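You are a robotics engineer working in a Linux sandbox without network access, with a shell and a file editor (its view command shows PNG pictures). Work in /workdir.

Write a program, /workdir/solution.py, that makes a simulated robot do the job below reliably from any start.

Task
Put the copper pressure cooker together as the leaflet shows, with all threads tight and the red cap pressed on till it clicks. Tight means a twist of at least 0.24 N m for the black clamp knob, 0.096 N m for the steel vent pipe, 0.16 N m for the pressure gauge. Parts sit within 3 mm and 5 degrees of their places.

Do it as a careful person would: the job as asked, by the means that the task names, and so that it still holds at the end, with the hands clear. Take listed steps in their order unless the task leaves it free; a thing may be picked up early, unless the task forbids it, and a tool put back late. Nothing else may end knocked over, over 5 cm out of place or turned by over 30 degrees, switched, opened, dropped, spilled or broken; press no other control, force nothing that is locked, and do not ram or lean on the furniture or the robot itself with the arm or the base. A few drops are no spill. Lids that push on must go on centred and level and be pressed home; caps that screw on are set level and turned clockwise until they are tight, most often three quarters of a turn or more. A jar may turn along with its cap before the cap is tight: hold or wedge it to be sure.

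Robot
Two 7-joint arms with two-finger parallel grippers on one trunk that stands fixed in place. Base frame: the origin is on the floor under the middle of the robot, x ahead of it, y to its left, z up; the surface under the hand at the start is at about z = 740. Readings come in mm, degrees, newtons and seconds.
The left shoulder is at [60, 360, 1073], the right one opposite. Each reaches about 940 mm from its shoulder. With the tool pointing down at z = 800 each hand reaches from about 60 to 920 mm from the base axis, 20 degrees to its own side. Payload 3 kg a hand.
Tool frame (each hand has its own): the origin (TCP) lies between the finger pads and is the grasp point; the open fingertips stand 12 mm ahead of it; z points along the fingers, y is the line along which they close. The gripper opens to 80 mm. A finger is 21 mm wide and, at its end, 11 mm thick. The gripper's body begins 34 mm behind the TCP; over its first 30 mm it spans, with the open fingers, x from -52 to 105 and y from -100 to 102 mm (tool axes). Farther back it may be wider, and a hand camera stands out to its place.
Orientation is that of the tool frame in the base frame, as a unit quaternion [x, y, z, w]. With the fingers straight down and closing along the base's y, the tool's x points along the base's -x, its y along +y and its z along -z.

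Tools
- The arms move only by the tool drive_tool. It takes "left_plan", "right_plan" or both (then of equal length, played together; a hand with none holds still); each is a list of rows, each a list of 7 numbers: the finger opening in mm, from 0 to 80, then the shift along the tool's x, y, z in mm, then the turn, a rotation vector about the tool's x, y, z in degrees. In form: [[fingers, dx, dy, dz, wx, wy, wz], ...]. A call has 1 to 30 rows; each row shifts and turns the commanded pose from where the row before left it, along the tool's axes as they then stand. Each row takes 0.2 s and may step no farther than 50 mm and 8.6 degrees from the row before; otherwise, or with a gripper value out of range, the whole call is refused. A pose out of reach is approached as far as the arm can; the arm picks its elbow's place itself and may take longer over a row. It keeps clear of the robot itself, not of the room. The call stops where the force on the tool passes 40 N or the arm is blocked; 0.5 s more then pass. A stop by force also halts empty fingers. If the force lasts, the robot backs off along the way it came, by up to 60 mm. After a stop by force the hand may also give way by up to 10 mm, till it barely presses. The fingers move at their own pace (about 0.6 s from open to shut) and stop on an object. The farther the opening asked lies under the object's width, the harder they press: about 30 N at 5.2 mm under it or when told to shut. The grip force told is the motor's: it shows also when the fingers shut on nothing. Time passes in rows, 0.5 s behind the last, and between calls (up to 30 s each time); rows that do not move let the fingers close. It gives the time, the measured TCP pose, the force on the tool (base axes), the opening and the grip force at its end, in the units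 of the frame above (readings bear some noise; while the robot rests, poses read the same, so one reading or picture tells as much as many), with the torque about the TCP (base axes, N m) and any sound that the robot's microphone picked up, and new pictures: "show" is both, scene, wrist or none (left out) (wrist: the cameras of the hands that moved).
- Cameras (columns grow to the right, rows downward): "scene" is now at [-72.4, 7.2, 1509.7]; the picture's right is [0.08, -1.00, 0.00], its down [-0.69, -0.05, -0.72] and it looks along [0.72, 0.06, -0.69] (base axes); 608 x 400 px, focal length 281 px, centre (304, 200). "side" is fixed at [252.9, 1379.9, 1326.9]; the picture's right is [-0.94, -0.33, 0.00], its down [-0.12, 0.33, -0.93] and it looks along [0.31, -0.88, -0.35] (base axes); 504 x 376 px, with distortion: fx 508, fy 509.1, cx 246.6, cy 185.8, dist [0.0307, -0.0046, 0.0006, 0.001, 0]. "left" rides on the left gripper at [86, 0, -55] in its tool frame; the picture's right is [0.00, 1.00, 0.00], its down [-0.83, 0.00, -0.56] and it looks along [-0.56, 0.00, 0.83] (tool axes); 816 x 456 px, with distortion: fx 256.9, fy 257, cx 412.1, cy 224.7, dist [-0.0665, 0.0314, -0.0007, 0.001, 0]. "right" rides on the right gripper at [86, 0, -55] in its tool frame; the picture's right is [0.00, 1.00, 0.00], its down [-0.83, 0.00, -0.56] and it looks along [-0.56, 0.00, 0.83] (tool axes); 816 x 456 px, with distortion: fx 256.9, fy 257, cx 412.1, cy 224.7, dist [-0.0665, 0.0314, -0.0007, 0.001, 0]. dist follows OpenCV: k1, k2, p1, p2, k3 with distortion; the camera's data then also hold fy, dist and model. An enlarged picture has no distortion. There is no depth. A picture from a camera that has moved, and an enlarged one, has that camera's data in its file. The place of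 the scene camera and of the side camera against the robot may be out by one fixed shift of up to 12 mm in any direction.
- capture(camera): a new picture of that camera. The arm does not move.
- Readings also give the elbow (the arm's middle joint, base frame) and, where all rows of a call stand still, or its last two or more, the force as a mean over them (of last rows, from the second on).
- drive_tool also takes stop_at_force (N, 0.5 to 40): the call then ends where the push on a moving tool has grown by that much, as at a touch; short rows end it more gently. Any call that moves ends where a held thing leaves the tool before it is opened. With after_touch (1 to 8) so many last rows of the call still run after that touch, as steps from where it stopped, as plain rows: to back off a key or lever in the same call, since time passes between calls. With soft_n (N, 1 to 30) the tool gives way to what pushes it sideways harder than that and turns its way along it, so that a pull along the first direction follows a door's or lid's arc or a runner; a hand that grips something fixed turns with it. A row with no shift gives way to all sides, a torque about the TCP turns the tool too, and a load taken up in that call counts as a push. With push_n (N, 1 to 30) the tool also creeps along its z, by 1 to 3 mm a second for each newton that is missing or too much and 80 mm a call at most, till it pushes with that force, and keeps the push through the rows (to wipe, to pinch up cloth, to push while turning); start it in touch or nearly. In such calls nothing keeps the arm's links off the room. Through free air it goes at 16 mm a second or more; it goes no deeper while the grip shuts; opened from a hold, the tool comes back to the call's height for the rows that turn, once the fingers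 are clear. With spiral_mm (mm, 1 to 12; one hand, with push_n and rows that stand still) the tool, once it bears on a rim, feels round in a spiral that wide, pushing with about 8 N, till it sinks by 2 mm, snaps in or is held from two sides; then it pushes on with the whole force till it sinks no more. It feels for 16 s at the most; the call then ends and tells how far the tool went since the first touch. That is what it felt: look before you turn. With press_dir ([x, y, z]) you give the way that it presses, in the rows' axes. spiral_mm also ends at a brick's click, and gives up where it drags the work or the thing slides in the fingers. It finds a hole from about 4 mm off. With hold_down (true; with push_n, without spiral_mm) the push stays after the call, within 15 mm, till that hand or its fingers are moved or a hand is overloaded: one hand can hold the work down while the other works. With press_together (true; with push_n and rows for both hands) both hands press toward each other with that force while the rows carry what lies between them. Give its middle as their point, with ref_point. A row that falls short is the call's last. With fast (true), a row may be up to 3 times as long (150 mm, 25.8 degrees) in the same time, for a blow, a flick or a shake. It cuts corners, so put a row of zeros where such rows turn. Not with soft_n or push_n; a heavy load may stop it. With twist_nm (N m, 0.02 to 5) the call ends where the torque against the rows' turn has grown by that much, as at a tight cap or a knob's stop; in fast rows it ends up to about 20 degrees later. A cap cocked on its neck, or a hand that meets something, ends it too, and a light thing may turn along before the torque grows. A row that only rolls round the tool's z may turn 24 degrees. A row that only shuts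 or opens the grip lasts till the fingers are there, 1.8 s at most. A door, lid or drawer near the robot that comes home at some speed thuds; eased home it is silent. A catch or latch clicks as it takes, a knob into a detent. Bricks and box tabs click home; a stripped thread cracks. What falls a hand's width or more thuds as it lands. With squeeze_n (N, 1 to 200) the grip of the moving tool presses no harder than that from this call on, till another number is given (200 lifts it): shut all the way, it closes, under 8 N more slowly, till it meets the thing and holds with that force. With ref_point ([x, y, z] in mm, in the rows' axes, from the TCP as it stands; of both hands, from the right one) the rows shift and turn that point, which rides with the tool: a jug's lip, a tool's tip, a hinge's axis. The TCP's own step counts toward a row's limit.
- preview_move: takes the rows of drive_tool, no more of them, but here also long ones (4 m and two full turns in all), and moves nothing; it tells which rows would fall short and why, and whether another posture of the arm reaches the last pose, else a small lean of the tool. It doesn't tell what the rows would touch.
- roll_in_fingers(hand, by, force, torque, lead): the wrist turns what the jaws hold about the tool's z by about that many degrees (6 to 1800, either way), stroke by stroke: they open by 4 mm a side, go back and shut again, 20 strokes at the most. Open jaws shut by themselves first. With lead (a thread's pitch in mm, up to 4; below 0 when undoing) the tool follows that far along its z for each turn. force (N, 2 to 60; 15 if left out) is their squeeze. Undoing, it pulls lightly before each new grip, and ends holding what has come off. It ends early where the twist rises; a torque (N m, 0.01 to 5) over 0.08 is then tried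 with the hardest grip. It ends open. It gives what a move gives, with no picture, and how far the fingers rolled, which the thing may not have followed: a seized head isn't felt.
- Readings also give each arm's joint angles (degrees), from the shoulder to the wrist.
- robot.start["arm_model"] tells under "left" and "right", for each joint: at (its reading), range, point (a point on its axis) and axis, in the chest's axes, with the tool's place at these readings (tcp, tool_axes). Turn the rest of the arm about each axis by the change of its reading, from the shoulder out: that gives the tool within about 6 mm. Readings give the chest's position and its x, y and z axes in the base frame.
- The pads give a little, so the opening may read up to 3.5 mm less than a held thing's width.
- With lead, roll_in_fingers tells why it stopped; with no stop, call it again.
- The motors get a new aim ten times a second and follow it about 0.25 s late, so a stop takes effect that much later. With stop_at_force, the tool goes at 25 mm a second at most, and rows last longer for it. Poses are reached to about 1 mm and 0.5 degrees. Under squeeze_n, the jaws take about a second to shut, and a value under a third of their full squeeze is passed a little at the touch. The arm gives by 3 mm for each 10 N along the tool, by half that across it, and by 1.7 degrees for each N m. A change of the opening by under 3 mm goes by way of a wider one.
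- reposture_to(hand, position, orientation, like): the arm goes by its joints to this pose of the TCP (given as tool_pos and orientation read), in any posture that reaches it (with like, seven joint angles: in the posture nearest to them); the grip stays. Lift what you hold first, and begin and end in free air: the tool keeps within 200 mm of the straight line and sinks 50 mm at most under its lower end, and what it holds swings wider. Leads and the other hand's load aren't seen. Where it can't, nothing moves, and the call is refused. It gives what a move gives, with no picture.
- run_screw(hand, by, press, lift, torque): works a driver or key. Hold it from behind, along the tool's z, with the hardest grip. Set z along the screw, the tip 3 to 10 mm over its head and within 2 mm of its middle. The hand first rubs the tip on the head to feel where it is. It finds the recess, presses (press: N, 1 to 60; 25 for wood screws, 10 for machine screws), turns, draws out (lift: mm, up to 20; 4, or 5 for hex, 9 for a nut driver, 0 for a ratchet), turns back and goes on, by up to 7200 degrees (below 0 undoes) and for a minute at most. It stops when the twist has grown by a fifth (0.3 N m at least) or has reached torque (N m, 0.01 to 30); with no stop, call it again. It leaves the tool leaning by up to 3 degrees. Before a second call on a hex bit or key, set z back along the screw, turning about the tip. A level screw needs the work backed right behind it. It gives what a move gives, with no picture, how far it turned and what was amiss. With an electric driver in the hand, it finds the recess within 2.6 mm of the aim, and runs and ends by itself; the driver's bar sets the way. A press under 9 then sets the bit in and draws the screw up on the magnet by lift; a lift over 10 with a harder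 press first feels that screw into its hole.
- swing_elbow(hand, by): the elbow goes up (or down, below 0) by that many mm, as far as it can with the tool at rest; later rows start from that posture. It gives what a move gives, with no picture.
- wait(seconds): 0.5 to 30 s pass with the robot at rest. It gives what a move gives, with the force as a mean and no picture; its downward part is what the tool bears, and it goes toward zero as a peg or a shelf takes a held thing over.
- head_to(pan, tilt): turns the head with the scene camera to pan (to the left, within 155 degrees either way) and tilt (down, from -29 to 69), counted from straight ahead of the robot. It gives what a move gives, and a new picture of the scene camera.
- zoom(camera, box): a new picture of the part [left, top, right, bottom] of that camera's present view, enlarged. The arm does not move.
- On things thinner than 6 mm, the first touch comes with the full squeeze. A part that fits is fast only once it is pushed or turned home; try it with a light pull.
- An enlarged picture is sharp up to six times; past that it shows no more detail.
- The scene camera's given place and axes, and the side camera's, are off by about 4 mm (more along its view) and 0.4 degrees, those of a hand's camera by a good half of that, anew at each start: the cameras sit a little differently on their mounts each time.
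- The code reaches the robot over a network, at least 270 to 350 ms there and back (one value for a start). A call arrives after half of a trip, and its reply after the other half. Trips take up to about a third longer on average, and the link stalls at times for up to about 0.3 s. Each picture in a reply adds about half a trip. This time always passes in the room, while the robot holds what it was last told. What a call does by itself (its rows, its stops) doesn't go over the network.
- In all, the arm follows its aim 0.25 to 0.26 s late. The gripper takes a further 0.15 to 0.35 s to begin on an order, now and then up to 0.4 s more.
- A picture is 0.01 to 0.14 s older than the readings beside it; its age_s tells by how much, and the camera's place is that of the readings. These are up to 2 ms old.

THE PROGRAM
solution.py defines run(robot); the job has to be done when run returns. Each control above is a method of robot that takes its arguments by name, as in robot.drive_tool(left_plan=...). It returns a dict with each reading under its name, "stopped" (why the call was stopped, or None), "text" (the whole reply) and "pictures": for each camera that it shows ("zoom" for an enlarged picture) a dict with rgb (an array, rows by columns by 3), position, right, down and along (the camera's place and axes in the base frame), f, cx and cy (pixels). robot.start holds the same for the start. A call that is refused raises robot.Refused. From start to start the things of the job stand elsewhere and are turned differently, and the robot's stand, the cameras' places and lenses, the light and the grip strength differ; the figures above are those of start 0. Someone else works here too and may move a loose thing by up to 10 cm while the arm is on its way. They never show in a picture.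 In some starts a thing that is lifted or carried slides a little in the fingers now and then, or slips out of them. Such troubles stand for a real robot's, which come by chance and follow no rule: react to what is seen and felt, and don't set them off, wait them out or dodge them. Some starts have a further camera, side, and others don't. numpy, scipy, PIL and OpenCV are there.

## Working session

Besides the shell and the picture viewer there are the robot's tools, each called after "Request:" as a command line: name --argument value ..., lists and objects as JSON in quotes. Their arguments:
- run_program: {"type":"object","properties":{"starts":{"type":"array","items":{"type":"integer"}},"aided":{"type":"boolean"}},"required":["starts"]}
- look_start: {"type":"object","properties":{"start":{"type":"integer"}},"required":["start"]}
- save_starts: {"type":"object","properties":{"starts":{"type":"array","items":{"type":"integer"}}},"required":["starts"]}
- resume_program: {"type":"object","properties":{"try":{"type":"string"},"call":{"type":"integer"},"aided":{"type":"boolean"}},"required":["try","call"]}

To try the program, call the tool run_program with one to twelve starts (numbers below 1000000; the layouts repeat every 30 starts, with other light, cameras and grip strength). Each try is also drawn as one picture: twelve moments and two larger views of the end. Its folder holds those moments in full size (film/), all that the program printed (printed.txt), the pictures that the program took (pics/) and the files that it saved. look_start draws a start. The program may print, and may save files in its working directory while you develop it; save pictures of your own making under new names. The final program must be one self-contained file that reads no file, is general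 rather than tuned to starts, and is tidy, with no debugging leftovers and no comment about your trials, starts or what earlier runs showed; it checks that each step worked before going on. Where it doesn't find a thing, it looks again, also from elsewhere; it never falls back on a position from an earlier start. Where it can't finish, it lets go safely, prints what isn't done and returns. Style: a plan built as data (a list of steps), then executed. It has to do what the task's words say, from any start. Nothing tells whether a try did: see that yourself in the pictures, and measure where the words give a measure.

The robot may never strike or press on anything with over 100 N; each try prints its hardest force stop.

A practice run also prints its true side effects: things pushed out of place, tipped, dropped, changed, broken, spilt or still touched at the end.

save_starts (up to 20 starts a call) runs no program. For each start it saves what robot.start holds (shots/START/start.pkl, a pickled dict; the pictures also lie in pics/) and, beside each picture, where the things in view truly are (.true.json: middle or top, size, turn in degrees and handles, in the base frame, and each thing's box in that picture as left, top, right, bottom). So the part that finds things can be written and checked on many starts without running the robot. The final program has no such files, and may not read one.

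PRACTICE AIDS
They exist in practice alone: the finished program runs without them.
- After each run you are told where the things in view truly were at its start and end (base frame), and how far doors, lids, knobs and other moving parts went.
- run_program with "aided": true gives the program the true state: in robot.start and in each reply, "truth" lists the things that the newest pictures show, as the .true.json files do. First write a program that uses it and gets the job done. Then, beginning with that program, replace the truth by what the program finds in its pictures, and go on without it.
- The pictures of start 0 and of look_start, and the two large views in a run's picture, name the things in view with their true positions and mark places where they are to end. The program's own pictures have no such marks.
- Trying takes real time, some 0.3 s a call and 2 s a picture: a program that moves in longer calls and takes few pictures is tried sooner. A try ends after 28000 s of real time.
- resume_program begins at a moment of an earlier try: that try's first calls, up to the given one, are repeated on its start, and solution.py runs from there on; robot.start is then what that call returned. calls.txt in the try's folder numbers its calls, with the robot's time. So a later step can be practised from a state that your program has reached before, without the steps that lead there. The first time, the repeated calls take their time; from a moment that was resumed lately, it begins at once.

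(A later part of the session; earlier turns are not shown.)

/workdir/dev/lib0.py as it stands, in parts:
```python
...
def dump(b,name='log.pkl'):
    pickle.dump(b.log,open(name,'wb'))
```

View /workdir/v/m.png

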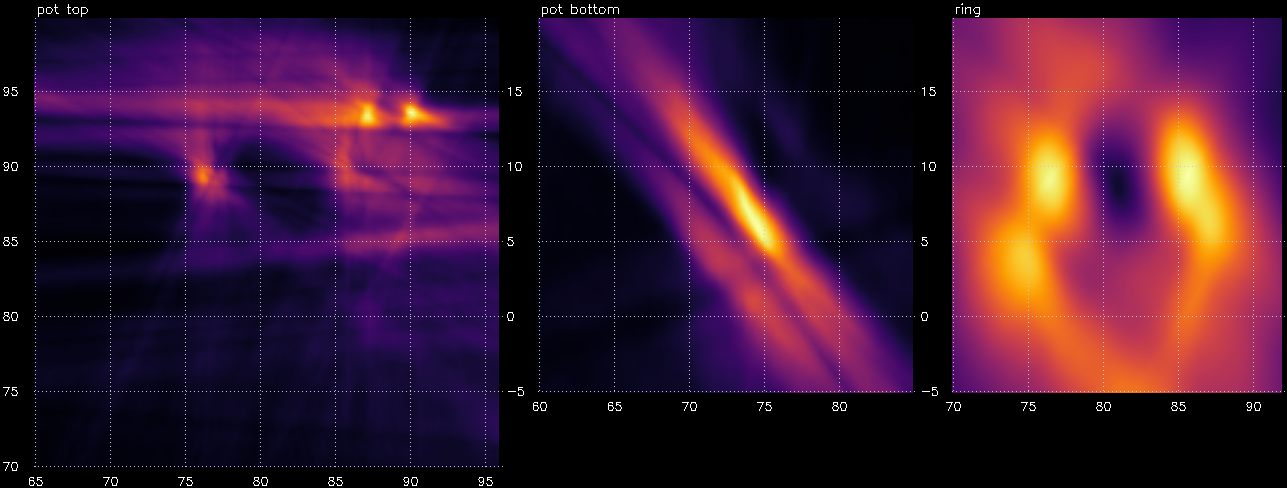

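View /workdir/v/m2.png

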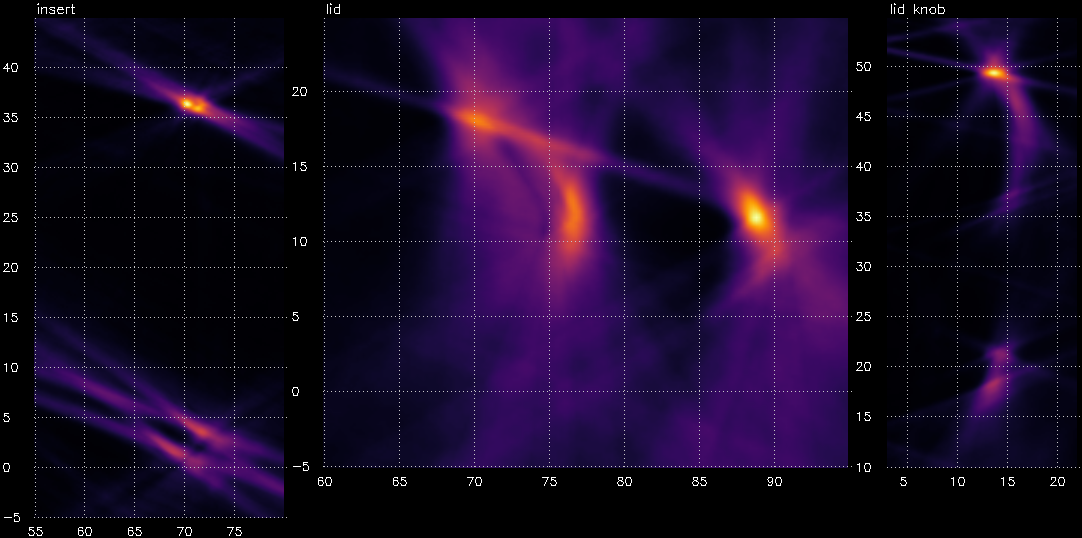

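```bash
mkdir -p /workdir/src; cd /workdir
cat > src/a_geometry.py <<'EOF'
"""Assembles the pressure cooker as its leaflet shows.

Every part has a small solid model that is fitted to the edges in the hand cameras' pictures, on the
table, in the fingers and at its place. Grasps are searched for reach and clearance. The job is the
list PLAN at the end of the file; each step is checked before the next one begins.

Units are mm, degrees, N and N m. A pose is a 4 x 4 matrix, in the base frame unless named otherwise.
"""
import itertools
from dataclasses import dataclass, field

import cv2
import numpy as np
from scipy import ndimage
from scipy.spatial.transform import Rotation


class Trouble(Exception):
    """Something did not go as planned."""


# ---------------------------------------------------------------------------------------------
# Poses
# ---------------------------------------------------------------------------------------------

X, Y, Z = np.eye(3)


def unit(v):
    v = np.asarray(v, float)
    return v / np.maximum(np.linalg.norm(v, axis=-1, keepdims=True), 1e-9)


def frame(rotation=np.eye(3), position=(0, 0, 0)):
    pose = np.eye(4)
    pose[:3, :3], pose[:3, 3] = rotation, position
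    return pose


def shift(*offset):
    return frame(position=np.ravel(offset))


def turn(vector, about=(0, 0, 0)):
    """The turn by a rotation vector about a point."""
    rotation = Rotation.from_rotvec(np.asarray(vector, float), degrees=True).as_matrix()
    return frame(rotation, about - rotation @ np.asarray(about, float))


def turn_of(pose):
    return Rotation.from_matrix(pose[..., :3, :3]).as_rotvec(degrees=True)


def inverse(pose):
    return np.linalg.inv(pose)


def place_of(pose):
    return pose[..., :3, 3].copy()


def axis_of(pose):
    return pose[..., :3, 2].copy()


def carry(pose, points):
    """Points moved by a pose, or by each of a stack of poses."""
    points = np.asarray(points, float)
    moved = points.reshape(-1, 3) @ np.swapaxes(pose[..., :3, :3], -1, -2) + pose[..., None, :3, 3]
    return moved.reshape(pose.shape[:-2] + points.shape)


def angle_between(a, b):
    return np.degrees(np.arccos(np.clip(np.sum(unit(a) * unit(b), axis=-1), -1, 1)))


def swing(a, b, about=(0, 0, 0)):
    """The least turn that takes direction a to direction b."""
    normal = np.cross(a, b)
    if np.linalg.norm(normal) < 1e-6:
        normal = np.cross(a, X if abs(unit(a)[0]) < 0.9 else Y)
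    return turn(unit(normal) * angle_between(a, b), about)


def wrap(angle, period=360.0):
    return (angle + period / 2) % period - period / 2


def heading(v):
    return np.degrees(np.arctan2(v[..., 1], v[..., 0]))


def toward(angle):
    angle = np.radians(angle)
    return np.stack([np.cos(angle), np.sin(angle), np.zeros_like(angle)], axis=-1)


def flat_distance(a, b):
    return np.linalg.norm((np.asarray(a) - b)[..., :2], axis=-1)


def standing(position, yaw=0.0):
    return shift(position) @ turn(Z * yaw)


FINGERS_DOWN = turn(Y * 180)


def hand_pose(position, yaw=0.0, lean=0.0):
    """Fingers down, the camera behind them as seen along yaw; lean tips the fingers away from it."""
    return standing(position, yaw) @ turn(-Y * lean) @ FINGERS_DOWN
EOF
cat > src/d_arm.py <<'EOF'


# ---------------------------------------------------------------------------------------------
# Arms
# ---------------------------------------------------------------------------------------------

OPEN, SHUT = 80.0, 0.0
ROWS_PER_CALL = 30


class Kinematics:
    """The joint model of one arm, for many poses at a time."""

    def __init__(self, model, chest):
        self.rest = np.array(model["at"], float)
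        self.axes = unit(model["axis"]) @ chest[:3, :3].T
        self.points = carry(chest, model["point"])
        self.tool = chest @ frame(np.array(model["tool_axes"]).T, model["tcp"])
        self.limits = np.array(model["range"], float)
        self.shoulder = self.points[0]
        self.sense = np.sign(self.axes[0][2])
        self.rest_yaw = heading(-self.tool[:3, 0])
        self.rest_heading = heading(place_of(self.tool) - self.shoulder)

    def forward(self, joints):
        """Tool poses, and the axes and places of the joints."""
        pose = np.tile(np.eye(4), (len(joints), 1, 1))
        axes, points = [], []
        for axis, point, change in zip(self.axes, self.points, (joints - self.rest).T):
            axes.append(pose[:, :3, :3] @ axis)
            points.append(carry(pose, point))
            link = np.tile(np.eye(4), (len(joints), 1, 1))
            link[:, :3, :3] = Rotation.from_rotvec(np.outer(change, axis), degrees=True).as_matrix()
            link[:, :3, 3] = point - link[:, :3, :3] @ point
            pose = pose @ link
        return pose @ self.tool, np.stack(axes, 1), np.stack(points, 1)

    def solve(self, poses):
        """Elbow-up joint angles for these poses, and by how many degrees each stays within range."""
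        poses = np.reshape(poses, (-1, 4, 4))
        out = heading(place_of(poses) - 200 * axis_of(poses) - self.shoulder)
        joints = np.tile([0.0, 35, 0, 95, 0, 50, 0], (len(poses), 1))
        joints[:, 0] = self.sense * out
        middle = self.limits[6].mean()
        joints[:, 6] = middle + wrap(self.sense * (out - self.twist(poses)) - middle)
        for _ in range(25):
            now, axes, points = self.forward(joints)
            miss = np.concatenate([(place_of(poses) - place_of(now)) / 200,
                                   np.radians(turn_of(poses @ inverse(now))),
                                   -0.02 * np.radians(joints[:, 2:3])], axis=1)
            jacobian = np.zeros((len(poses), 7, 7))
            jacobian[:, :3] = np.cross(axes, place_of(now)[:, None] - points).transpose(0, 2, 1) / 200
            jacobian[:, 3:6] = axes.transpose(0, 2, 1)
            jacobian[:, 6, 2] = 0.02
            normal = jacobian.transpose(0, 2, 1) @ jacobian + 2e-3 * np.eye(7)
            step = np.degrees(np.linalg.solve(normal, jacobian.transpose(0, 2, 1) @ miss[..., None])[..., 0])
            joints += step * np.minimum(1, 20 / np.abs(step).max(axis=1, keepdims=True).clip(1e-9))
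            joints[:, 3] = np.maximum(joints[:, 3], 30)
        joints[:, 6] = middle + wrap(joints[:, 6] - middle)
        slack = np.minimum(joints - self.limits[:, 0], self.limits[:, 1] - joints)
        slack[:, 3] = np.minimum(slack[:, 3], joints[:, 3] - 33)
        slack[:, 2], slack[:, 4] = 55 - np.abs(joints[:, 2]), 90 - np.abs(joints[:, 4])
        reached = np.abs(miss[:, :6]).max(axis=1) < 0.005
        return joints, np.where(reached, slack.min(axis=1), -90.0)

    @staticmethod
    def twist(poses):
        """The yaw of a hand once its lean is taken out."""
        quaternion = Rotation.from_matrix((poses @ FINGERS_DOWN)[..., :3, :3]).as_quat()
        return wrap(2 * np.degrees(np.arctan2(quaternion[..., 2], quaternion[..., 3])))


class Link:
    """The robot's controls, with its newest readings kept at hand."""

    def __init__(self, robot):
        self.robot, self.readings = robot, dict(robot.start)

    def call(self, control, **arguments):
        try:
            reply = getattr(self.robot, control)(**arguments)
        except self.robot.Refused as refusal:
            raise Trouble(f"{control} was refused: {refusal}") from None
        self.readings.update({key: value for key, value in reply.items() if key in self.readings})
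        return reply


class Arm:
    """One arm with its gripper."""

    def __init__(self, link, name):
        self.link, self.name = link, name
        start = link.readings
        chest = frame(np.array(start["chest axes"]).T, start["chest position"])
        self.kinematics = Kinematics(start["arm_model"][name], chest)
        self.side = np.sign(self.kinematics.shoulder[1])
        self.opening = OPEN
        self.aim = self.pose

    def reading(self, what):
        return np.array(self.link.readings[f"{self.name}_{what}"], float)

    @property
    def pose(self):
        return frame(Rotation.from_quat(self.reading("orientation")).as_matrix(), self.reading("tool_pos"))

    @property
    def width(self):
        return float(self.reading("grip_width"))

    @property
    def force(self):
        return self.reading("ft_force")

    def slack(self, poses):
        return self.kinematics.solve(poses)[1]

    def command(self, control, **arguments):
        """A control that moves the arm by itself."""
        reply = self.link.call(control, hand=self.name, **arguments)
        self.aim = self.pose
        return reply

    def follow(self, poses, **options):
        """Drives through the poses, one row each, and gives the last reply."""
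        for first in range(0, len(poses), ROWS_PER_CALL):
            rows = []
            for pose in poses[first:first + ROWS_PER_CALL]:
                step = inverse(self.aim) @ pose
                rows.append([float(v) for v in (self.opening, *place_of(step), *turn_of(step))])
                self.aim = pose
            reply = self.link.call("drive_tool", **{f"{self.name}_plan": rows}, **options)
            lag = inverse(self.aim) @ self.pose
            if (reply["stopped"] or "push_n" in options or "soft_n" in options
                    or np.linalg.norm(place_of(lag)) > 4 or np.linalg.norm(turn_of(lag)) > 1.5):
                self.aim = self.pose
            if reply["stopped"]:
                break
        return reply

    def line(self, target, step=35.0, start=None):
        """Poses along the straight way to the target."""
        start = self.aim if start is None else start
        way, spin = place_of(target) - place_of(start), turn_of(target @ inverse(start))
        count = int(np.ceil(max(np.linalg.norm(way) / step, np.linalg.norm(spin) / 8, 1)))
        return [shift(way * t) @ turn(spin * t, place_of(start)) @ start for t in np.arange(1, count + 1) / count]

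    def arc(self, start, target, step=40.0):
        """Poses along a straight way on which the hand turns round the side that its last joint allows."""
        kinematics = self.kinematics
        ends = np.array([start, target])
        joints, _ = kinematics.solve(ends)
        twists = kinematics.twist(ends)
        expected = kinematics.sense * (np.diff(joints[:, 0]) - np.diff(joints[:, 6]))[0]
        spin = expected + wrap(twists[1] - twists[0] - expected)
        leans = [turn_of(swing(-Z, axis_of(end))) for end in ends]
        way = place_of(target) - place_of(start)
        angle = np.hypot(spin, np.linalg.norm(leans[1] - leans[0])) + 0.2 * np.linalg.norm(leans[1] - leans[0])
        count = int(np.ceil(max(np.linalg.norm(way) / step, angle / 7.5, 1)))
        return [shift(place_of(start) + way * t) @ turn(leans[0] * (1 - t) + leans[1] * t)
                @ turn(Z * (twists[0] + spin * t)) @ FINGERS_DOWN for t in np.arange(1, count + 1) / count]

    def move(self, target, step=35.0, **options):
        return self.follow(self.line(target, step) + [target], **options)

    def hold_still(self, rows=2, **options):
        return self.follow([self.aim] * rows, **options)
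EOF
cat > dev/build.sh <<'EOF'
#!/bin/bash
# build.sh [experiment.py]: solution.py from src, with an experiment appended if given
cd /workdir; cat src/*.py > dev/sol.py; cat src/*.py "$@" > solution.py; python3 -m py_compile solution.py
EOF
chmod +x dev/build.sh; dev/build.sh; cat > /tmp/k.py <<'EOF'
import sys,pickle,time; sys.path.insert(0,'dev')
from sol import *
np.set_printoptions(precision=1, suppress=True, linewidth=200)
class R: start=pickle.load(open('shots/0/start.pkl','rb'))
l=Link(R)
for h in ('left','right'):
    a=Arm(l,h); s=a.side
    P=[hand_pose((640,s*350,930),y) for y in (0,70,-70,150,-150,180)]+[hand_pose((820,s*146,1000),0,40),hand_pose((533,s*21,860),0,56),hand_pose((740,-s*146,875),-s*36,20),hand_pose((740,-s*146,875),-s*36,10),hand_pose((740,-s*146,875),-s*36+180,-20),hand_pose((870,s*180,770),-s*12,15),hand_pose((600,s*180,770),90,40)]
    t=time.time(); q,m=a.kinematics.solve(np.array(P)); print(time.time()-t); print(np.c_[q,m])
t=time.time(); a.kinematics.solve(np.array(P*100)); print(time.time()-t)
EOF
python3 /tmp/k.py
```

```text
0.02557682991027832
[[   1.    15.7   -0.   120.1    0.    44.2    1.    53.9]
 [   1.    15.7   -0.   120.1    0.    44.2   71.    48. ]
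 [   1.    15.7   -0.   120.1    0.    44.2  -69.    53.9]
 [   1.    15.7   -0.   120.1    0.    44.2 -209.    -0. ]
 [   1.    15.7   -0.   120.1    0.    44.2 -149.    53.9]
 [   1.    15.7   -0.   120.1    0.    44.2 -179.    30. ]
 [  19.2   34.    -5.3   94.4  -29.3   14.8   41.9   47.8]
 [ 110.8   67.6  -71.2  138.5  -22.3  -20.6   98.1  -16.2]
 [  36.7   61.6   -0.    57.    -0.3   41.4    0.9   24. ]
 [  36.7   79.8    0.    30.    -0.1   69.6    0.7  -90. ]
 [  36.7   61.6   -0.    57.    -0.3   41.4 -179.1   24. ]
 [  12.5   72.    -0.    51.8   -0.2   41.2    0.7   18.8]
 [  30.2   42.4   -2.8  104.4  -38.4   60.6 -214.7   -5.7]]
0.025104522705078125
[[   1.    15.7    0.   120.1   -0.    44.2    1.    53.9]
 [   1.    15.7    0.   120.1   -0.    44.2  -69.    53.9]
 [   1.    15.7    0.   120.1   -0.    44.2   71.    48. ]
 [   1.    15.7    0.   120.1   -0.    44.2 -149.    53.9]
 [   1.    15.7    0.   120.1   -0.    44.2 -209.     0. ]
 [   1.    15.7    0.   120.1   -0.    44.2 -179.    30. ]
 [  19.3   34.    -5.3   94.4  -29.4   14.8   41.9   47.8]
 [ 110.8   67.6  -71.2  138.5  -22.4  -20.6   98.1  -16.2]
 [  36.7   61.7   -0.    56.8   -0.3   41.5    0.9   23.8]
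 [  36.7   80.1   -0.    30.    -0.1   69.8    0.7  -90. ]
 [  36.7   61.7   -0.    56.8   -0.3   41.5 -179.1   23.8]
 [  12.6   72.    -0.    51.7   -0.2   41.2    0.7   18.7]
 [   5.3   35.9    6.7  118.7   67.3   38.8 -138.7   22.7]]
0.3712491989135742
```

```bash
cd /workdir; cat > src/b_solids.py <<'EOF'


# ---------------------------------------------------------------------------------------------
# Solids: their outlines as a camera sees them, what they hide, and how far points are from them
# ---------------------------------------------------------------------------------------------

def polygon_distance(corners, points):
    """Distance of plane points from a closed polygon, negative inside."""
    start = corners[:, None]
    side = np.roll(corners, -1, axis=0)[:, None] - start
    offset = points[None] - start
    along = np.clip((offset * side).sum(-1) / (side * side).sum(-1), 0, 1)
    distance = np.linalg.norm(offset - along[..., None] * side, axis=-1).min(axis=0)
    straddles = (offset[..., 1] >= 0) != (offset[..., 1] >= side[..., 1])
    left = (side[..., 0] * offset[..., 1] - side[..., 1] * offset[..., 0]) * side[..., 1] > 0
    return np.where((straddles & left).sum(axis=0) % 2, -distance, distance)


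class Lathe:
    """A turned solid. The profile of (radius, height) runs anticlockwise; creases are its sharp corners."""

    def __init__(self, profile, creases=(), at=(0, 0)):
        self.profile, self.creases = np.array(profile, float), set(creases)
        self.centre = np.array([*at, 0.0])
        self.sides = np.roll(self.profile, -1, axis=0) - self.profile
        self.normals = unit(self.sides[:, ::-1] * [1, -1])
        radius = self.profile[:, 0].max()
        self.box = self.centre + [[-radius, -radius, self.profile[:, 1].min()], [radius, radius, self.profile[:, 1].max()]]

    def outline(self, eye, spacing):
        """Points of the edges that face the eye, with their directions and outward normals."""
        eye = eye - self.centre
        found = []
        for i, (radius, height) in enumerate(self.profile):
            before, after = self.normals[i - 1], self.normals[i]
            if radius > 0:
                out = toward(np.linspace(0, 360, int(np.clip(6.3 * radius / spacing, 14, 120)), endpoint=False))
                seen = [n[0] * (out @ eye - radius) + n[1] * (eye[2] - height) > 0 for n in (before, after)]
                convex = before[0] * after[1] - before[1] * after[0] > 0
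                out = out[(seen[0] != seen[1]) & convex | seen[0] & seen[1] & (i in self.creases)]
                normal = unit(before + after)
                found.append((out * radius + Z * height, np.cross(Z, out), out * normal[0] + Z * normal[1]))
            length = np.linalg.norm(self.sides[i])
            if after[0] > 0.2 and length > 1.5:
                cosine = (radius - after[1] * (eye[2] - height) / after[0]) / max(np.hypot(*eye[:2]), 1e-6)
                if abs(cosine) < 1:
                    count = int(np.ceil(length / spacing))
                    r, z = (self.profile[i] + np.outer((np.arange(count) + 0.5) / count, self.sides[i])).T
                    for out in toward(heading(eye) + np.degrees(np.arccos(cosine)) * np.array([1, -1])):
                        found.append((np.outer(r, out) + np.outer(z, Z),
                                      np.tile(unit(out * self.sides[i, 0] + Z * self.sides[i, 1]), (count, 1)),
                                      np.tile(out * after[0] + Z * after[1], (count, 1))))
        points, directions, normals = map(np.concatenate, zip(*found))
        return points + self.centre, directions, normals

    def hides(self, points, eye):
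        start, ray = (points - self.centre)[None], (eye - points)[None]
        (r, z), (dr, dz) = self.profile.T[..., None], self.sides.T[..., None]
        dz = np.where(np.abs(dz) < 0.01, 0.01, dz)
        r_start, r_ray = r + dr / dz * (start[..., 2] - z), dr / dz * ray[..., 2]
        a = (ray[..., :2] ** 2).sum(-1) - r_ray ** 2
        b = (start[..., :2] * ray[..., :2]).sum(-1) - r_start * r_ray
        c = (start[..., :2] ** 2).sum(-1) - r_start ** 2
        square = b * b - a * c
        hidden = np.zeros(len(points), bool)
        for sign in (1, -1):
            t = (-b + sign * np.sqrt(square.clip(0))) / np.where(np.abs(a) < 1e-9, 1e-9, a)
            along = (start[..., 2] + t * ray[..., 2] - z) / dz
            hidden |= ((square > 0) & (t > 0) & (t < 1) & (along >= 0) & (along <= 1)).any(axis=0)
        return hidden

    def distance(self, points):
        points = points - self.centre
        return polygon_distance(self.profile, np.c_[np.hypot(points[:, 0], points[:, 1]) + 1e-6, points[:, 2]])

    def surface(self, spacing):
        rings = []
        for corner, side in zip(self.profile, self.sides):
            count = int(np.ceil(np.linalg.norm(side) / spacing))
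            for r, z in corner + np.outer(np.arange(count) / count, side):
                if r > 0:
                    rings.append(toward(np.linspace(0, 360, max(8, int(6.3 * r / spacing)), endpoint=False)) * r + Z * z)
        return np.concatenate(rings) + self.centre


class Prism:
    """A plane polygon, anticlockwise, drawn out from one height to another."""

    def __init__(self, corners, bottom, top, creases=True):
        self.corners, self.levels, self.creases = np.array(corners, float), (bottom, top), creases
        self.sides = np.roll(self.corners, -1, axis=0) - self.corners
        self.normals = np.c_[unit(self.sides[:, ::-1] * [1, -1]), np.zeros(len(self.sides))]
        self.box = np.array([[*self.corners.min(axis=0), bottom], [*self.corners.max(axis=0), top]])

    def rim(self, spacing):
        """Points round the polygon, with the number of the side that each lies on."""
        counts = np.ceil(np.linalg.norm(self.sides, axis=1) / spacing).astype(int)
        side = np.repeat(np.arange(len(counts)), counts)
        along = np.concatenate([(np.arange(count) + 0.5) / count for count in counts])
        return np.c_[self.corners[side] + self.sides[side] * along[:, None], np.zeros(len(side))], side

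    def outline(self, eye, spacing):
        rim, side = self.rim(spacing)
        wall_seen = ((eye[:2] - self.corners) * self.normals[:, :2]).sum(-1) > 0
        found = []
        for level, up in zip(self.levels, (-1, 1)):
            end_seen = up * (eye[2] - level) > 0
            keep = (wall_seen[side] != end_seen) | wall_seen[side] & end_seen & self.creases
            normals = self.normals[side[keep]]
            found.append((rim[keep] + Z * level, np.cross(Z, normals), unit(normals + up * Z)))
        count = int(np.ceil(np.ptp(self.levels) / spacing))
        heights = self.levels[0] + np.ptp(self.levels) * (np.arange(count) + 0.5) / count
        for i in np.flatnonzero(wall_seen != np.roll(wall_seen, 1)):
            if np.cross(self.normals[i - 1], self.normals[i])[2] > 0:
                found.append((np.c_[np.tile(self.corners[i], (count, 1)), heights], np.tile(Z, (count, 1)),
                              np.tile(unit(self.normals[i - 1] + self.normals[i]), (count, 1))))
        return tuple(map(np.concatenate, zip(*found)))

    def hides(self, points, eye):
        ray = eye - points
        offset, side = self.corners[:, None] - points[None, :, :2], self.sides[:, None]
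        cross = ray[:, 0] * side[..., 1] - ray[:, 1] * side[..., 0]
        cross = np.where(np.abs(cross) < 1e-9, 1e-9, cross)
        t = (offset[..., 0] * side[..., 1] - offset[..., 1] * side[..., 0]) / cross
        along = (offset[..., 0] * ray[:, 1] - offset[..., 1] * ray[:, 0]) / cross
        height = points[:, 2] + t * ray[:, 2]
        hidden = ((t > 0) & (t < 1) & (along >= 0) & (along <= 1)
                  & (height > self.levels[0]) & (height < self.levels[1])).any(axis=0)
        for level in self.levels:
            t = (level - points[:, 2]) / np.where(np.abs(ray[:, 2]) < 1e-9, 1e-9, ray[:, 2])
            hidden |= (t > 0) & (t < 1) & (polygon_distance(self.corners, (points + t[:, None] * ray)[:, :2]) < 0)
        return hidden

    def distance(self, points):
        beside = polygon_distance(self.corners, points[:, :2])
        beyond = np.maximum(self.levels[0] - points[:, 2], points[:, 2] - self.levels[1])
        return np.hypot(beside.clip(0), beyond.clip(0)) + np.maximum(beside, beyond).clip(None, 0)

    def surface(self, spacing):
        rim, _ = self.rim(spacing)
        rim = np.r_[rim, np.c_[self.corners, np.zeros(len(self.corners))]]
        walls = [rim + Z * z for z in np.linspace(*self.levels, int(np.ceil(np.ptp(self.levels) / spacing)) + 1)]
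        grid = np.stack(np.meshgrid(*[np.arange(lo + spacing / 2, hi, spacing) for lo, hi in self.box.T[:2]]), -1).reshape(-1, 2)
        grid = grid[polygon_distance(self.corners, grid) < 0]
        return np.concatenate(walls + [np.c_[grid, np.full(len(grid), z)] for z in self.levels])


def block(xs, ys, zs, creases=True):
    (x0, x1), (y0, y1) = sorted(xs), sorted(ys)
    return Prism([(x0, y0), (x1, y0), (x1, y1), (x0, y1)], *zs, creases)


def cylinder(radius, bottom, top, at=(0, 0), creases=()):
    return Lathe([(0, bottom), (radius, bottom), (radius, top), (0, top)], creases, at)


class Shape:
    """A rigid set of solids. Unseen ones take up room but have no edges to go by."""

    def __init__(self, *solids, unseen=()):
        self.seen, self.solids = solids, (*solids, *unseen)
        corners = np.concatenate([solid.box for solid in self.solids])
        self.box = np.array([corners.min(axis=0), corners.max(axis=0)])
        self.middle, self.size = self.box.mean(axis=0), np.linalg.norm(np.ptp(self.box, axis=0))

    def outline(self, eye, spacing):
        """The visible edge points with their directions and normals, all in the shape's own frame."""
        points, directions, normals = map(np.concatenate, zip(*(s.outline(eye, spacing) for s in self.seen)))
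        outside = points + 0.25 * normals
        visible = ~self.hides(outside, eye)
        if len(self.solids) > 1:
            visible &= self.distance(outside, within=1) > 0
        return points[visible], directions[visible], normals[visible]

    def hides(self, points, eye):
        hidden = np.zeros(len(points), bool)
        ray = eye - points
        ray = np.where(np.abs(ray) < 1e-9, 1e-9, ray)
        for solid in self.solids:
            ends = (solid.box[:, None] - points) / ray
            near = ~hidden & (ends.min(axis=0).max(axis=1).clip(0) <= ends.max(axis=0).min(axis=1).clip(None, 1))
            if near.any():
                hidden[near] = solid.hides(points[near], eye)
        return hidden

    def distance(self, points, within):
        """Signed distances of points from the shape, cut off at within."""
        distance = np.full(len(points), float(within))
        for solid in self.solids:
            near = ((points > solid.box[0] - within) & (points < solid.box[1] + within)).all(axis=1)
            if near.any():
                distance[near] = np.minimum(distance[near], solid.distance(points[near]))
        return distance

    def surface(self, spacing):
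        return np.concatenate([solid.surface(spacing) for solid in self.solids])
EOF
cat > dev/util.py <<'EOF'

# ---- dev helpers
import pickle, time, sys
np.set_printoptions(precision=2, suppress=True, linewidth=220)
LOG=[]
def say(arm,tag,r=None):
    e=inverse(arm.aim)@arm.pose
    print(f"t={arm.link.readings['time_s']} {tag}: {arm.name} p={place_of(arm.pose)} lag={place_of(arm.pose)-place_of(arm.aim)} F={arm.force} T={arm.reading('wrist_torque')} w={arm.width} gf={arm.reading('grip_force')} q={arm.reading('joint angles').round()}"+(f" stop={r['stopped']} extra={[l for l in r['text'].splitlines() if not l.startswith(('left_','right_','time_s','chest','head'))]}" if r else ''))
EOF
cat > dev/e4.py <<'EOF'
def run(robot):
    link=Link(robot); arms=[Arm(link,h) for h in ('left','right')]
    pot=np.array([t['centre'] for t in robot.start['truth'] if 'pot' in t['name']][0])
    def go(a,T):
        a.follow(a.arc(a.aim,T)+[T,T])
    def snap(a,tag,box=None):
        r=link.call('capture',camera=a.name) if box is None else link.call('zoom',camera=a.name,box=box)
        LOG.append(dict(hand=a.name,tag=tag,pose=a.pose,width=a.width,pic=r['pictures'][a.name if box is None else 'zoom'],keys=list(r)))
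    try:
        for a in arms: go(a,hand_pose((430,a.side*520,1020)))
        for a in arms:
            s=a.side
            for x,y,yaw,lean in ((620,330,0,-12),(760,330,0,0),(740,110,0,0),(620,110,0,-12)):
                T=hand_pose((x,pot[1]+s*y,1000),yaw,lean)
                while a.slack(T)[0]<10: T=shift(unit((a.kinematics.shoulder-place_of(T))*[1,1,0])*10)@T
                go(a,T); snap(a,'survey')
            c=np.array([650,pot[1]+s*400,930])
            for T in (hand_pose(c),hand_pose(c,-70*s),hand_pose(c,-150*s),hand_pose(c,60*s),hand_pose(c-[0,0,30],0,-25),hand_pose(c+[60,0,0],0,20),turn(X*25,c)@hand_pose(c),turn(X*-25,c)@hand_pose(c)):
                go(a,T); snap(a,'cal')
            go(a,hand_pose(c+[-60,0,-40],0,-20))
            for w in (80,40,0):
                a.opening=w; a.hold_still(6); 
                snap(a,'finger',[252,240,572,419] if w>50 else [322,280,502,381] if w else [344,290,480,366])
                if w==80:
                    snap(a,'fingerL',[220,285,356,361]); snap(a,'fingerR',[468,285,604,361])
            a.opening=80
            go(a,hand_pose((430,a.side*520,1020)))
    finally:
        pickle.dump(dict(log=LOG,start={k:v for k,v in robot.start.items()}),open('log.pkl','wb'))
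EOF
dev/build.sh dev/util.py dev/e4.py
```

```text
(no output)
```

Request:
run_program --starts '[0,1,2,3,4,17]' --aided true

```text
start 0: the program ran to its end; ended at 126 s after 70 calls; force stops 0; side effects: none; picture: runs/006_start0/film.png
truly, at the start (base frame, mm): copper cooker pot middle [740.0, 146.0, 800.0], turned -90.0 degrees; cross trivet middle [851.0, 349.0, 748.0], turned -47.0 degrees; steel steamer insert middle [883.0, -63.0, 771.0], turned -103.0 degrees; blue sealing ring middle [752.0, 483.0, 745.0], turned -65.0 degrees; steel cooker lid middle [701.0, -266.0, 764.0], turned 127.0 degrees; brass valve weight middle [594.0, 119.0, 761.0], turned -87.0 degrees; black clamp knob middle [584.0, 366.0, 749.0], turned -5.0 degrees; black clamp knob middle [732.0, 499.0, 749.0], turned 54.0 degrees; steel vent pipe middle [597.0, 198.0, 764.0], turned -106.0 degrees; red safety cap middle [576.0, 255.0, 756.0], turned 15.0 degrees; pressure gauge middle [593.0, 21.0, 771.0], turned -90.0 degrees
truly, at the end (base frame, mm): copper cooker pot middle [740.0, 146.0, 800.0], turned -90.0 degrees; cross trivet middle [851.0, 349.0, 748.0], turned -47.0 degrees; steel steamer insert middle [883.0, -63.0, 771.0], turned -103.0 degrees; blue sealing ring middle [752.0, 483.0, 745.0], turned -65.0 degrees; steel cooker lid middle [701.0, -266.0, 764.0], turned 127.0 degrees; brass valve weight middle [594.0, 119.0, 761.0], turned -87.0 degrees; black clamp knob middle [584.0, 366.0, 749.0], turned -5.0 degrees; black clamp knob middle [732.0, 499.0, 749.0], turned 54.0 degrees; steel vent pipe middle [597.0, 198.0, 764.0], turned -106.0 degrees; red safety cap middle [576.0, 255.0, 756.0], turned 15.0 degrees; pressure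 gauge middle [593.0, 21.0, 771.0], turned -90.0 degrees

start 1: the program ran to its end; ended at 121 s after 70 calls; force stops 0; side effects: none; picture: runs/006_start1/film.png
truly, at the start (base frame, mm): copper cooker pot middle [740.0, 4.0, 800.0], turned -90.0 degrees; cross trivet middle [855.0, 217.0, 748.0], turned -29.0 degrees; steel steamer insert middle [890.0, -174.0, 771.0], turned -70.0 degrees; blue sealing ring middle [690.0, 284.0, 745.0], turned -91.0 degrees; steel cooker lid middle [710.0, -353.0, 764.0], turned 131.0 degrees; brass valve weight middle [593.0, -21.0, 761.0], turned -90.0 degrees; black clamp knob middle [647.0, 198.0, 751.0], turned -77.0 degrees; black clamp knob middle [700.0, 274.0, 749.0], turned -87.0 degrees; steel vent pipe middle [580.0, -215.0, 756.0], turned 50.0 degrees; red safety cap middle [543.0, 73.0, 748.0], turned -126.0 degrees; pressure gauge middle [543.0, -168.0, 763.0], turned 154.0 degrees
truly, at the end (base frame, mm): copper cooker pot middle [740.0, 4.0, 800.0], turned -90.0 degrees; cross trivet middle [855.0, 217.0, 748.0], turned -29.0 degrees; steel steamer insert middle [890.0, -174.0, 771.0], turned -70.0 degrees; blue sealing ring middle [690.0, 284.0, 745.0], turned -91.0 degrees; steel cooker lid middle [710.0, -353.0, 764.0], turned 131.0 degrees; brass valve weight middle [593.0, -21.0, 761.0], turned -90.0 degrees; black clamp knob middle [647.0, 198.0, 751.0], turned -77.0 degrees; black clamp knob middle [700.0, 274.0, 749.0], turned -87.0 degrees; steel vent pipe middle [580.0, -215.0, 756.0], turned 50.0 degrees; red safety cap middle [543.0, 73.0, 748.0], turned -126.0 degrees; pressure gauge middle [543.0, -168.0, 763.0], turned 154.0 degrees

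start 2: the program ran to its end; ended at 127 s after 70 calls; force stops 0; side effects: none; picture: runs/006_start2/film.png
truly, at the start (base frame, mm): copper cooker pot middle [776.0, -31.0, 800.0], turned -90.0 degrees; cross trivet middle [895.0, 178.0, 748.0], turned -53.0 degrees; steel steamer insert middle [921.0, -201.0, 771.0], turned -90.0 degrees; blue sealing ring middle [741.0, 298.0, 745.0], turned -105.0 degrees; steel cooker lid middle [728.0, -317.0, 764.0], turned -23.0 degrees; brass valve weight middle [649.0, 134.0, 757.0], turned -86.0 degrees; black clamp knob middle [650.0, 245.0, 749.0], turned -89.0 degrees; black clamp knob middle [735.0, 320.0, 749.0], turned 154.0 degrees; steel vent pipe middle [683.0, 164.0, 756.0], turned -81.0 degrees; red safety cap middle [626.0, -104.0, 756.0], turned -91.0 degrees; pressure gauge middle [629.0, -156.0, 771.0], turned -90.0 degrees
truly, at the end (base frame, mm): copper cooker pot middle [776.0, -31.0, 800.0], turned -90.0 degrees; cross trivet middle [895.0, 178.0, 748.0], turned -53.0 degrees; steel steamer insert middle [921.0, -201.0, 771.0], turned -90.0 degrees; blue sealing ring middle [741.0, 298.0, 745.0], turned -105.0 degrees; steel cooker lid middle [728.0, -317.0, 764.0], turned -23.0 degrees; brass valve weight middle [649.0, 134.0, 757.0], turned -86.0 degrees; black clamp knob middle [650.0, 245.0, 749.0], turned -89.0 degrees; black clamp knob middle [735.0, 320.0, 749.0], turned 154.0 degrees; steel vent pipe middle [683.0, 164.0, 756.0], turned -81.0 degrees; red safety cap middle [626.0, -104.0, 756.0], turned -91.0 degrees; pressure gauge middle [629.0, -156.0, 771.0], turned -90.0 degrees

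start 3: the program ran to its end; ended at 124 s after 70 calls; force stops 0; side effects: none; picture: runs/006_start3/film.png
truly, at the start (base frame, mm): copper cooker pot middle [740.0, 4.0, 800.0], turned -90.0 degrees; cross trivet middle [861.0, 225.0, 748.0], turned -41.0 degrees; steel steamer insert middle [885.0, -166.0, 771.0], turned -90.0 degrees; blue sealing ring middle [652.0, 312.0, 745.0], turned -83.0 degrees; steel cooker lid middle [703.0, -303.0, 764.0], turned -14.0 degrees; brass valve weight middle [647.0, 317.0, 753.0], turned 102.0 degrees; black clamp knob middle [583.0, 117.0, 757.0], turned -90.0 degrees; black clamp knob middle [556.0, 205.0, 749.0], turned 17.0 degrees; steel vent pipe middle [801.0, 315.0, 756.0], turned -58.0 degrees; red safety cap middle [593.0, -71.0, 756.0], turned -90.0 degrees; pressure gauge middle [593.0, -121.0, 771.0], turned -90.0 degrees
truly, at the end (base frame, mm): copper cooker pot middle [740.0, 4.0, 800.0], turned -90.0 degrees; cross trivet middle [861.0, 225.0, 748.0], turned -41.0 degrees; steel steamer insert middle [885.0, -166.0, 771.0], turned -90.0 degrees; blue sealing ring middle [652.0, 312.0, 745.0], turned -83.0 degrees; steel cooker lid middle [703.0, -303.0, 764.0], turned -14.0 degrees; brass valve weight middle [647.0, 317.0, 753.0], turned 102.0 degrees; black clamp knob middle [583.0, 117.0, 757.0], turned -90.0 degrees; black clamp knob middle [556.0, 205.0, 749.0], turned 17.0 degrees; steel vent pipe middle [801.0, 315.0, 756.0], turned -58.0 degrees; red safety cap middle [593.0, -71.0, 756.0], turned -90.0 degrees; pressure gauge middle [593.0, -121.0, 771.0], turned -90.0 degrees

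start 4: the program ran to its end; ended at 122 s after 70 calls; force stops 0; side effects: none; picture: runs/006_start4/film.png
truly, at the start (base frame, mm): copper cooker pot middle [776.0, 40.0, 800.0], turned -90.0 degrees; cross trivet middle [871.0, 245.0, 748.0], turned -45.0 degrees; steel steamer insert middle [921.0, -130.0, 771.0], turned -90.0 degrees; blue sealing ring middle [698.0, 344.0, 745.0], turned -73.0 degrees; steel cooker lid middle [726.0, -270.0, 764.0], turned -17.0 degrees; brass valve weight middle [583.0, 199.0, 753.0], turned -143.0 degrees; black clamp knob middle [678.0, 302.0, 749.0], turned -6.0 degrees; black clamp knob middle [818.0, 362.0, 749.0], turned 80.0 degrees; steel vent pipe middle [692.0, 369.0, 756.0], turned -18.0 degrees; red safety cap middle [593.0, 130.0, 752.0], turned -32.0 degrees; pressure gauge middle [629.0, -85.0, 771.0], turned -90.0 degrees
truly, at the end (base frame, mm): copper cooker pot middle [776.0, 40.0, 800.0], turned -90.0 degrees; cross trivet middle [871.0, 245.0, 748.0], turned -45.0 degrees; steel steamer insert middle [921.0, -130.0, 771.0], turned -90.0 degrees; blue sealing ring middle [698.0, 344.0, 745.0], turned -73.0 degrees; steel cooker lid middle [726.0, -270.0, 764.0], turned -17.0 degrees; brass valve weight middle [583.0, 199.0, 753.0], turned -143.0 degrees; black clamp knob middle [678.0, 302.0, 749.0], turned -6.0 degrees; black clamp knob middle [818.0, 362.0, 749.0], turned 80.0 degrees; steel vent pipe middle [692.0, 369.0, 756.0], turned -18.0 degrees; red safety cap middle [593.0, 130.0, 752.0], turned -32.0 degrees; pressure gauge middle [629.0, -85.0, 771.0], turned -90.0 degrees

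start 17: the program ran to its end; ended at 120 s after 70 calls; force stops 0; side effects: none; picture: runs/006_start17/film.png
truly, at the start (base frame, mm): copper cooker pot middle [740.0, 146.0, 800.0], turned -90.0 degrees; cross trivet middle [891.0, 372.0, 748.0], turned -43.0 degrees; steel steamer insert middle [895.0, -63.0, 771.0], turned -122.0 degrees; blue sealing ring middle [681.0, 415.0, 745.0], turned -88.0 degrees; steel cooker lid middle [702.0, -243.0, 764.0], turned -134.0 degrees; brass valve weight middle [680.0, 407.0, 753.0], turned 9.0 degrees; black clamp knob middle [607.0, 313.0, 749.0], turned -113.0 degrees; black clamp knob middle [562.0, 380.0, 749.0], turned 35.0 degrees; steel vent pipe middle [572.0, 497.0, 756.0], turned -7.0 degrees; red safety cap middle [593.0, 71.0, 756.0], turned -90.0 degrees; pressure gauge middle [600.0, -91.0, 763.0], turned -55.0 degrees
truly, at the end (base frame, mm): copper cooker pot middle [740.0, 146.0, 800.0], turned -90.0 degrees; cross trivet middle [891.0, 372.0, 748.0], turned -43.0 degrees; steel steamer insert middle [895.0, -63.0, 771.0], turned -122.0 degrees; blue sealing ring middle [681.0, 415.0, 745.0], turned -88.0 degrees; steel cooker lid middle [702.0, -243.0, 764.0], turned -134.0 degrees; brass valve weight middle [680.0, 407.0, 753.0], turned 9.0 degrees; black clamp knob middle [607.0, 313.0, 749.0], turned -113.0 degrees; black clamp knob middle [562.0, 380.0, 749.0], turned 35.0 degrees; steel vent pipe middle [572.0, 497.0, 756.0], turned -7.0 degrees; red safety cap middle [593.0, 71.0, 756.0], turned -90.0 degrees; pressure gauge middle [600.0, -91.0, 763.0], turned -55.0 degrees
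```

```bash
cd /workdir; df -h . | tail -1; cat > /tmp/v.py <<'EOF'
import pickle,cv2,numpy as np
D=pickle.load(open('runs/006_start0/log.pkl','rb'))['log']
print([(e['tag'],e['width']) for e in D if e['hand']=='left'][12:], D[0]['keys'])
F=[e['pic']['rgb'] for e in D if e['hand']=='left' and e['tag'].startswith('finger')]
g=np.vstack([np.hstack([F[1],F[2]]),np.hstack([F[3],F[4]])]); g=(255*(g/255.)**0.6).astype(np.uint8)
cv2.imwrite('v/m.png',g[...,::-1])
D=pickle.load(open('runs/006_start4/log.pkl','rb'))['log']
S=[e['pic']['rgb'] for e in D if e['tag']=='survey']
cv2.imwrite('v/m2.png',np.vstack([np.hstack([S[0],S[3]]),np.hstack([S[1],S[6]])])[...,::-1])
EOF
python3 /tmp/v.py
```

```text
/dev/vda        252G  2.0G   80G   3% /
[('finger', 79.8), ('fingerL', 79.8), ('fingerR', 79.8), ('finger', 39.8), ('finger', 0.0)] ['stopped', 'text', 'taken', 'truth', 'pictures']
```

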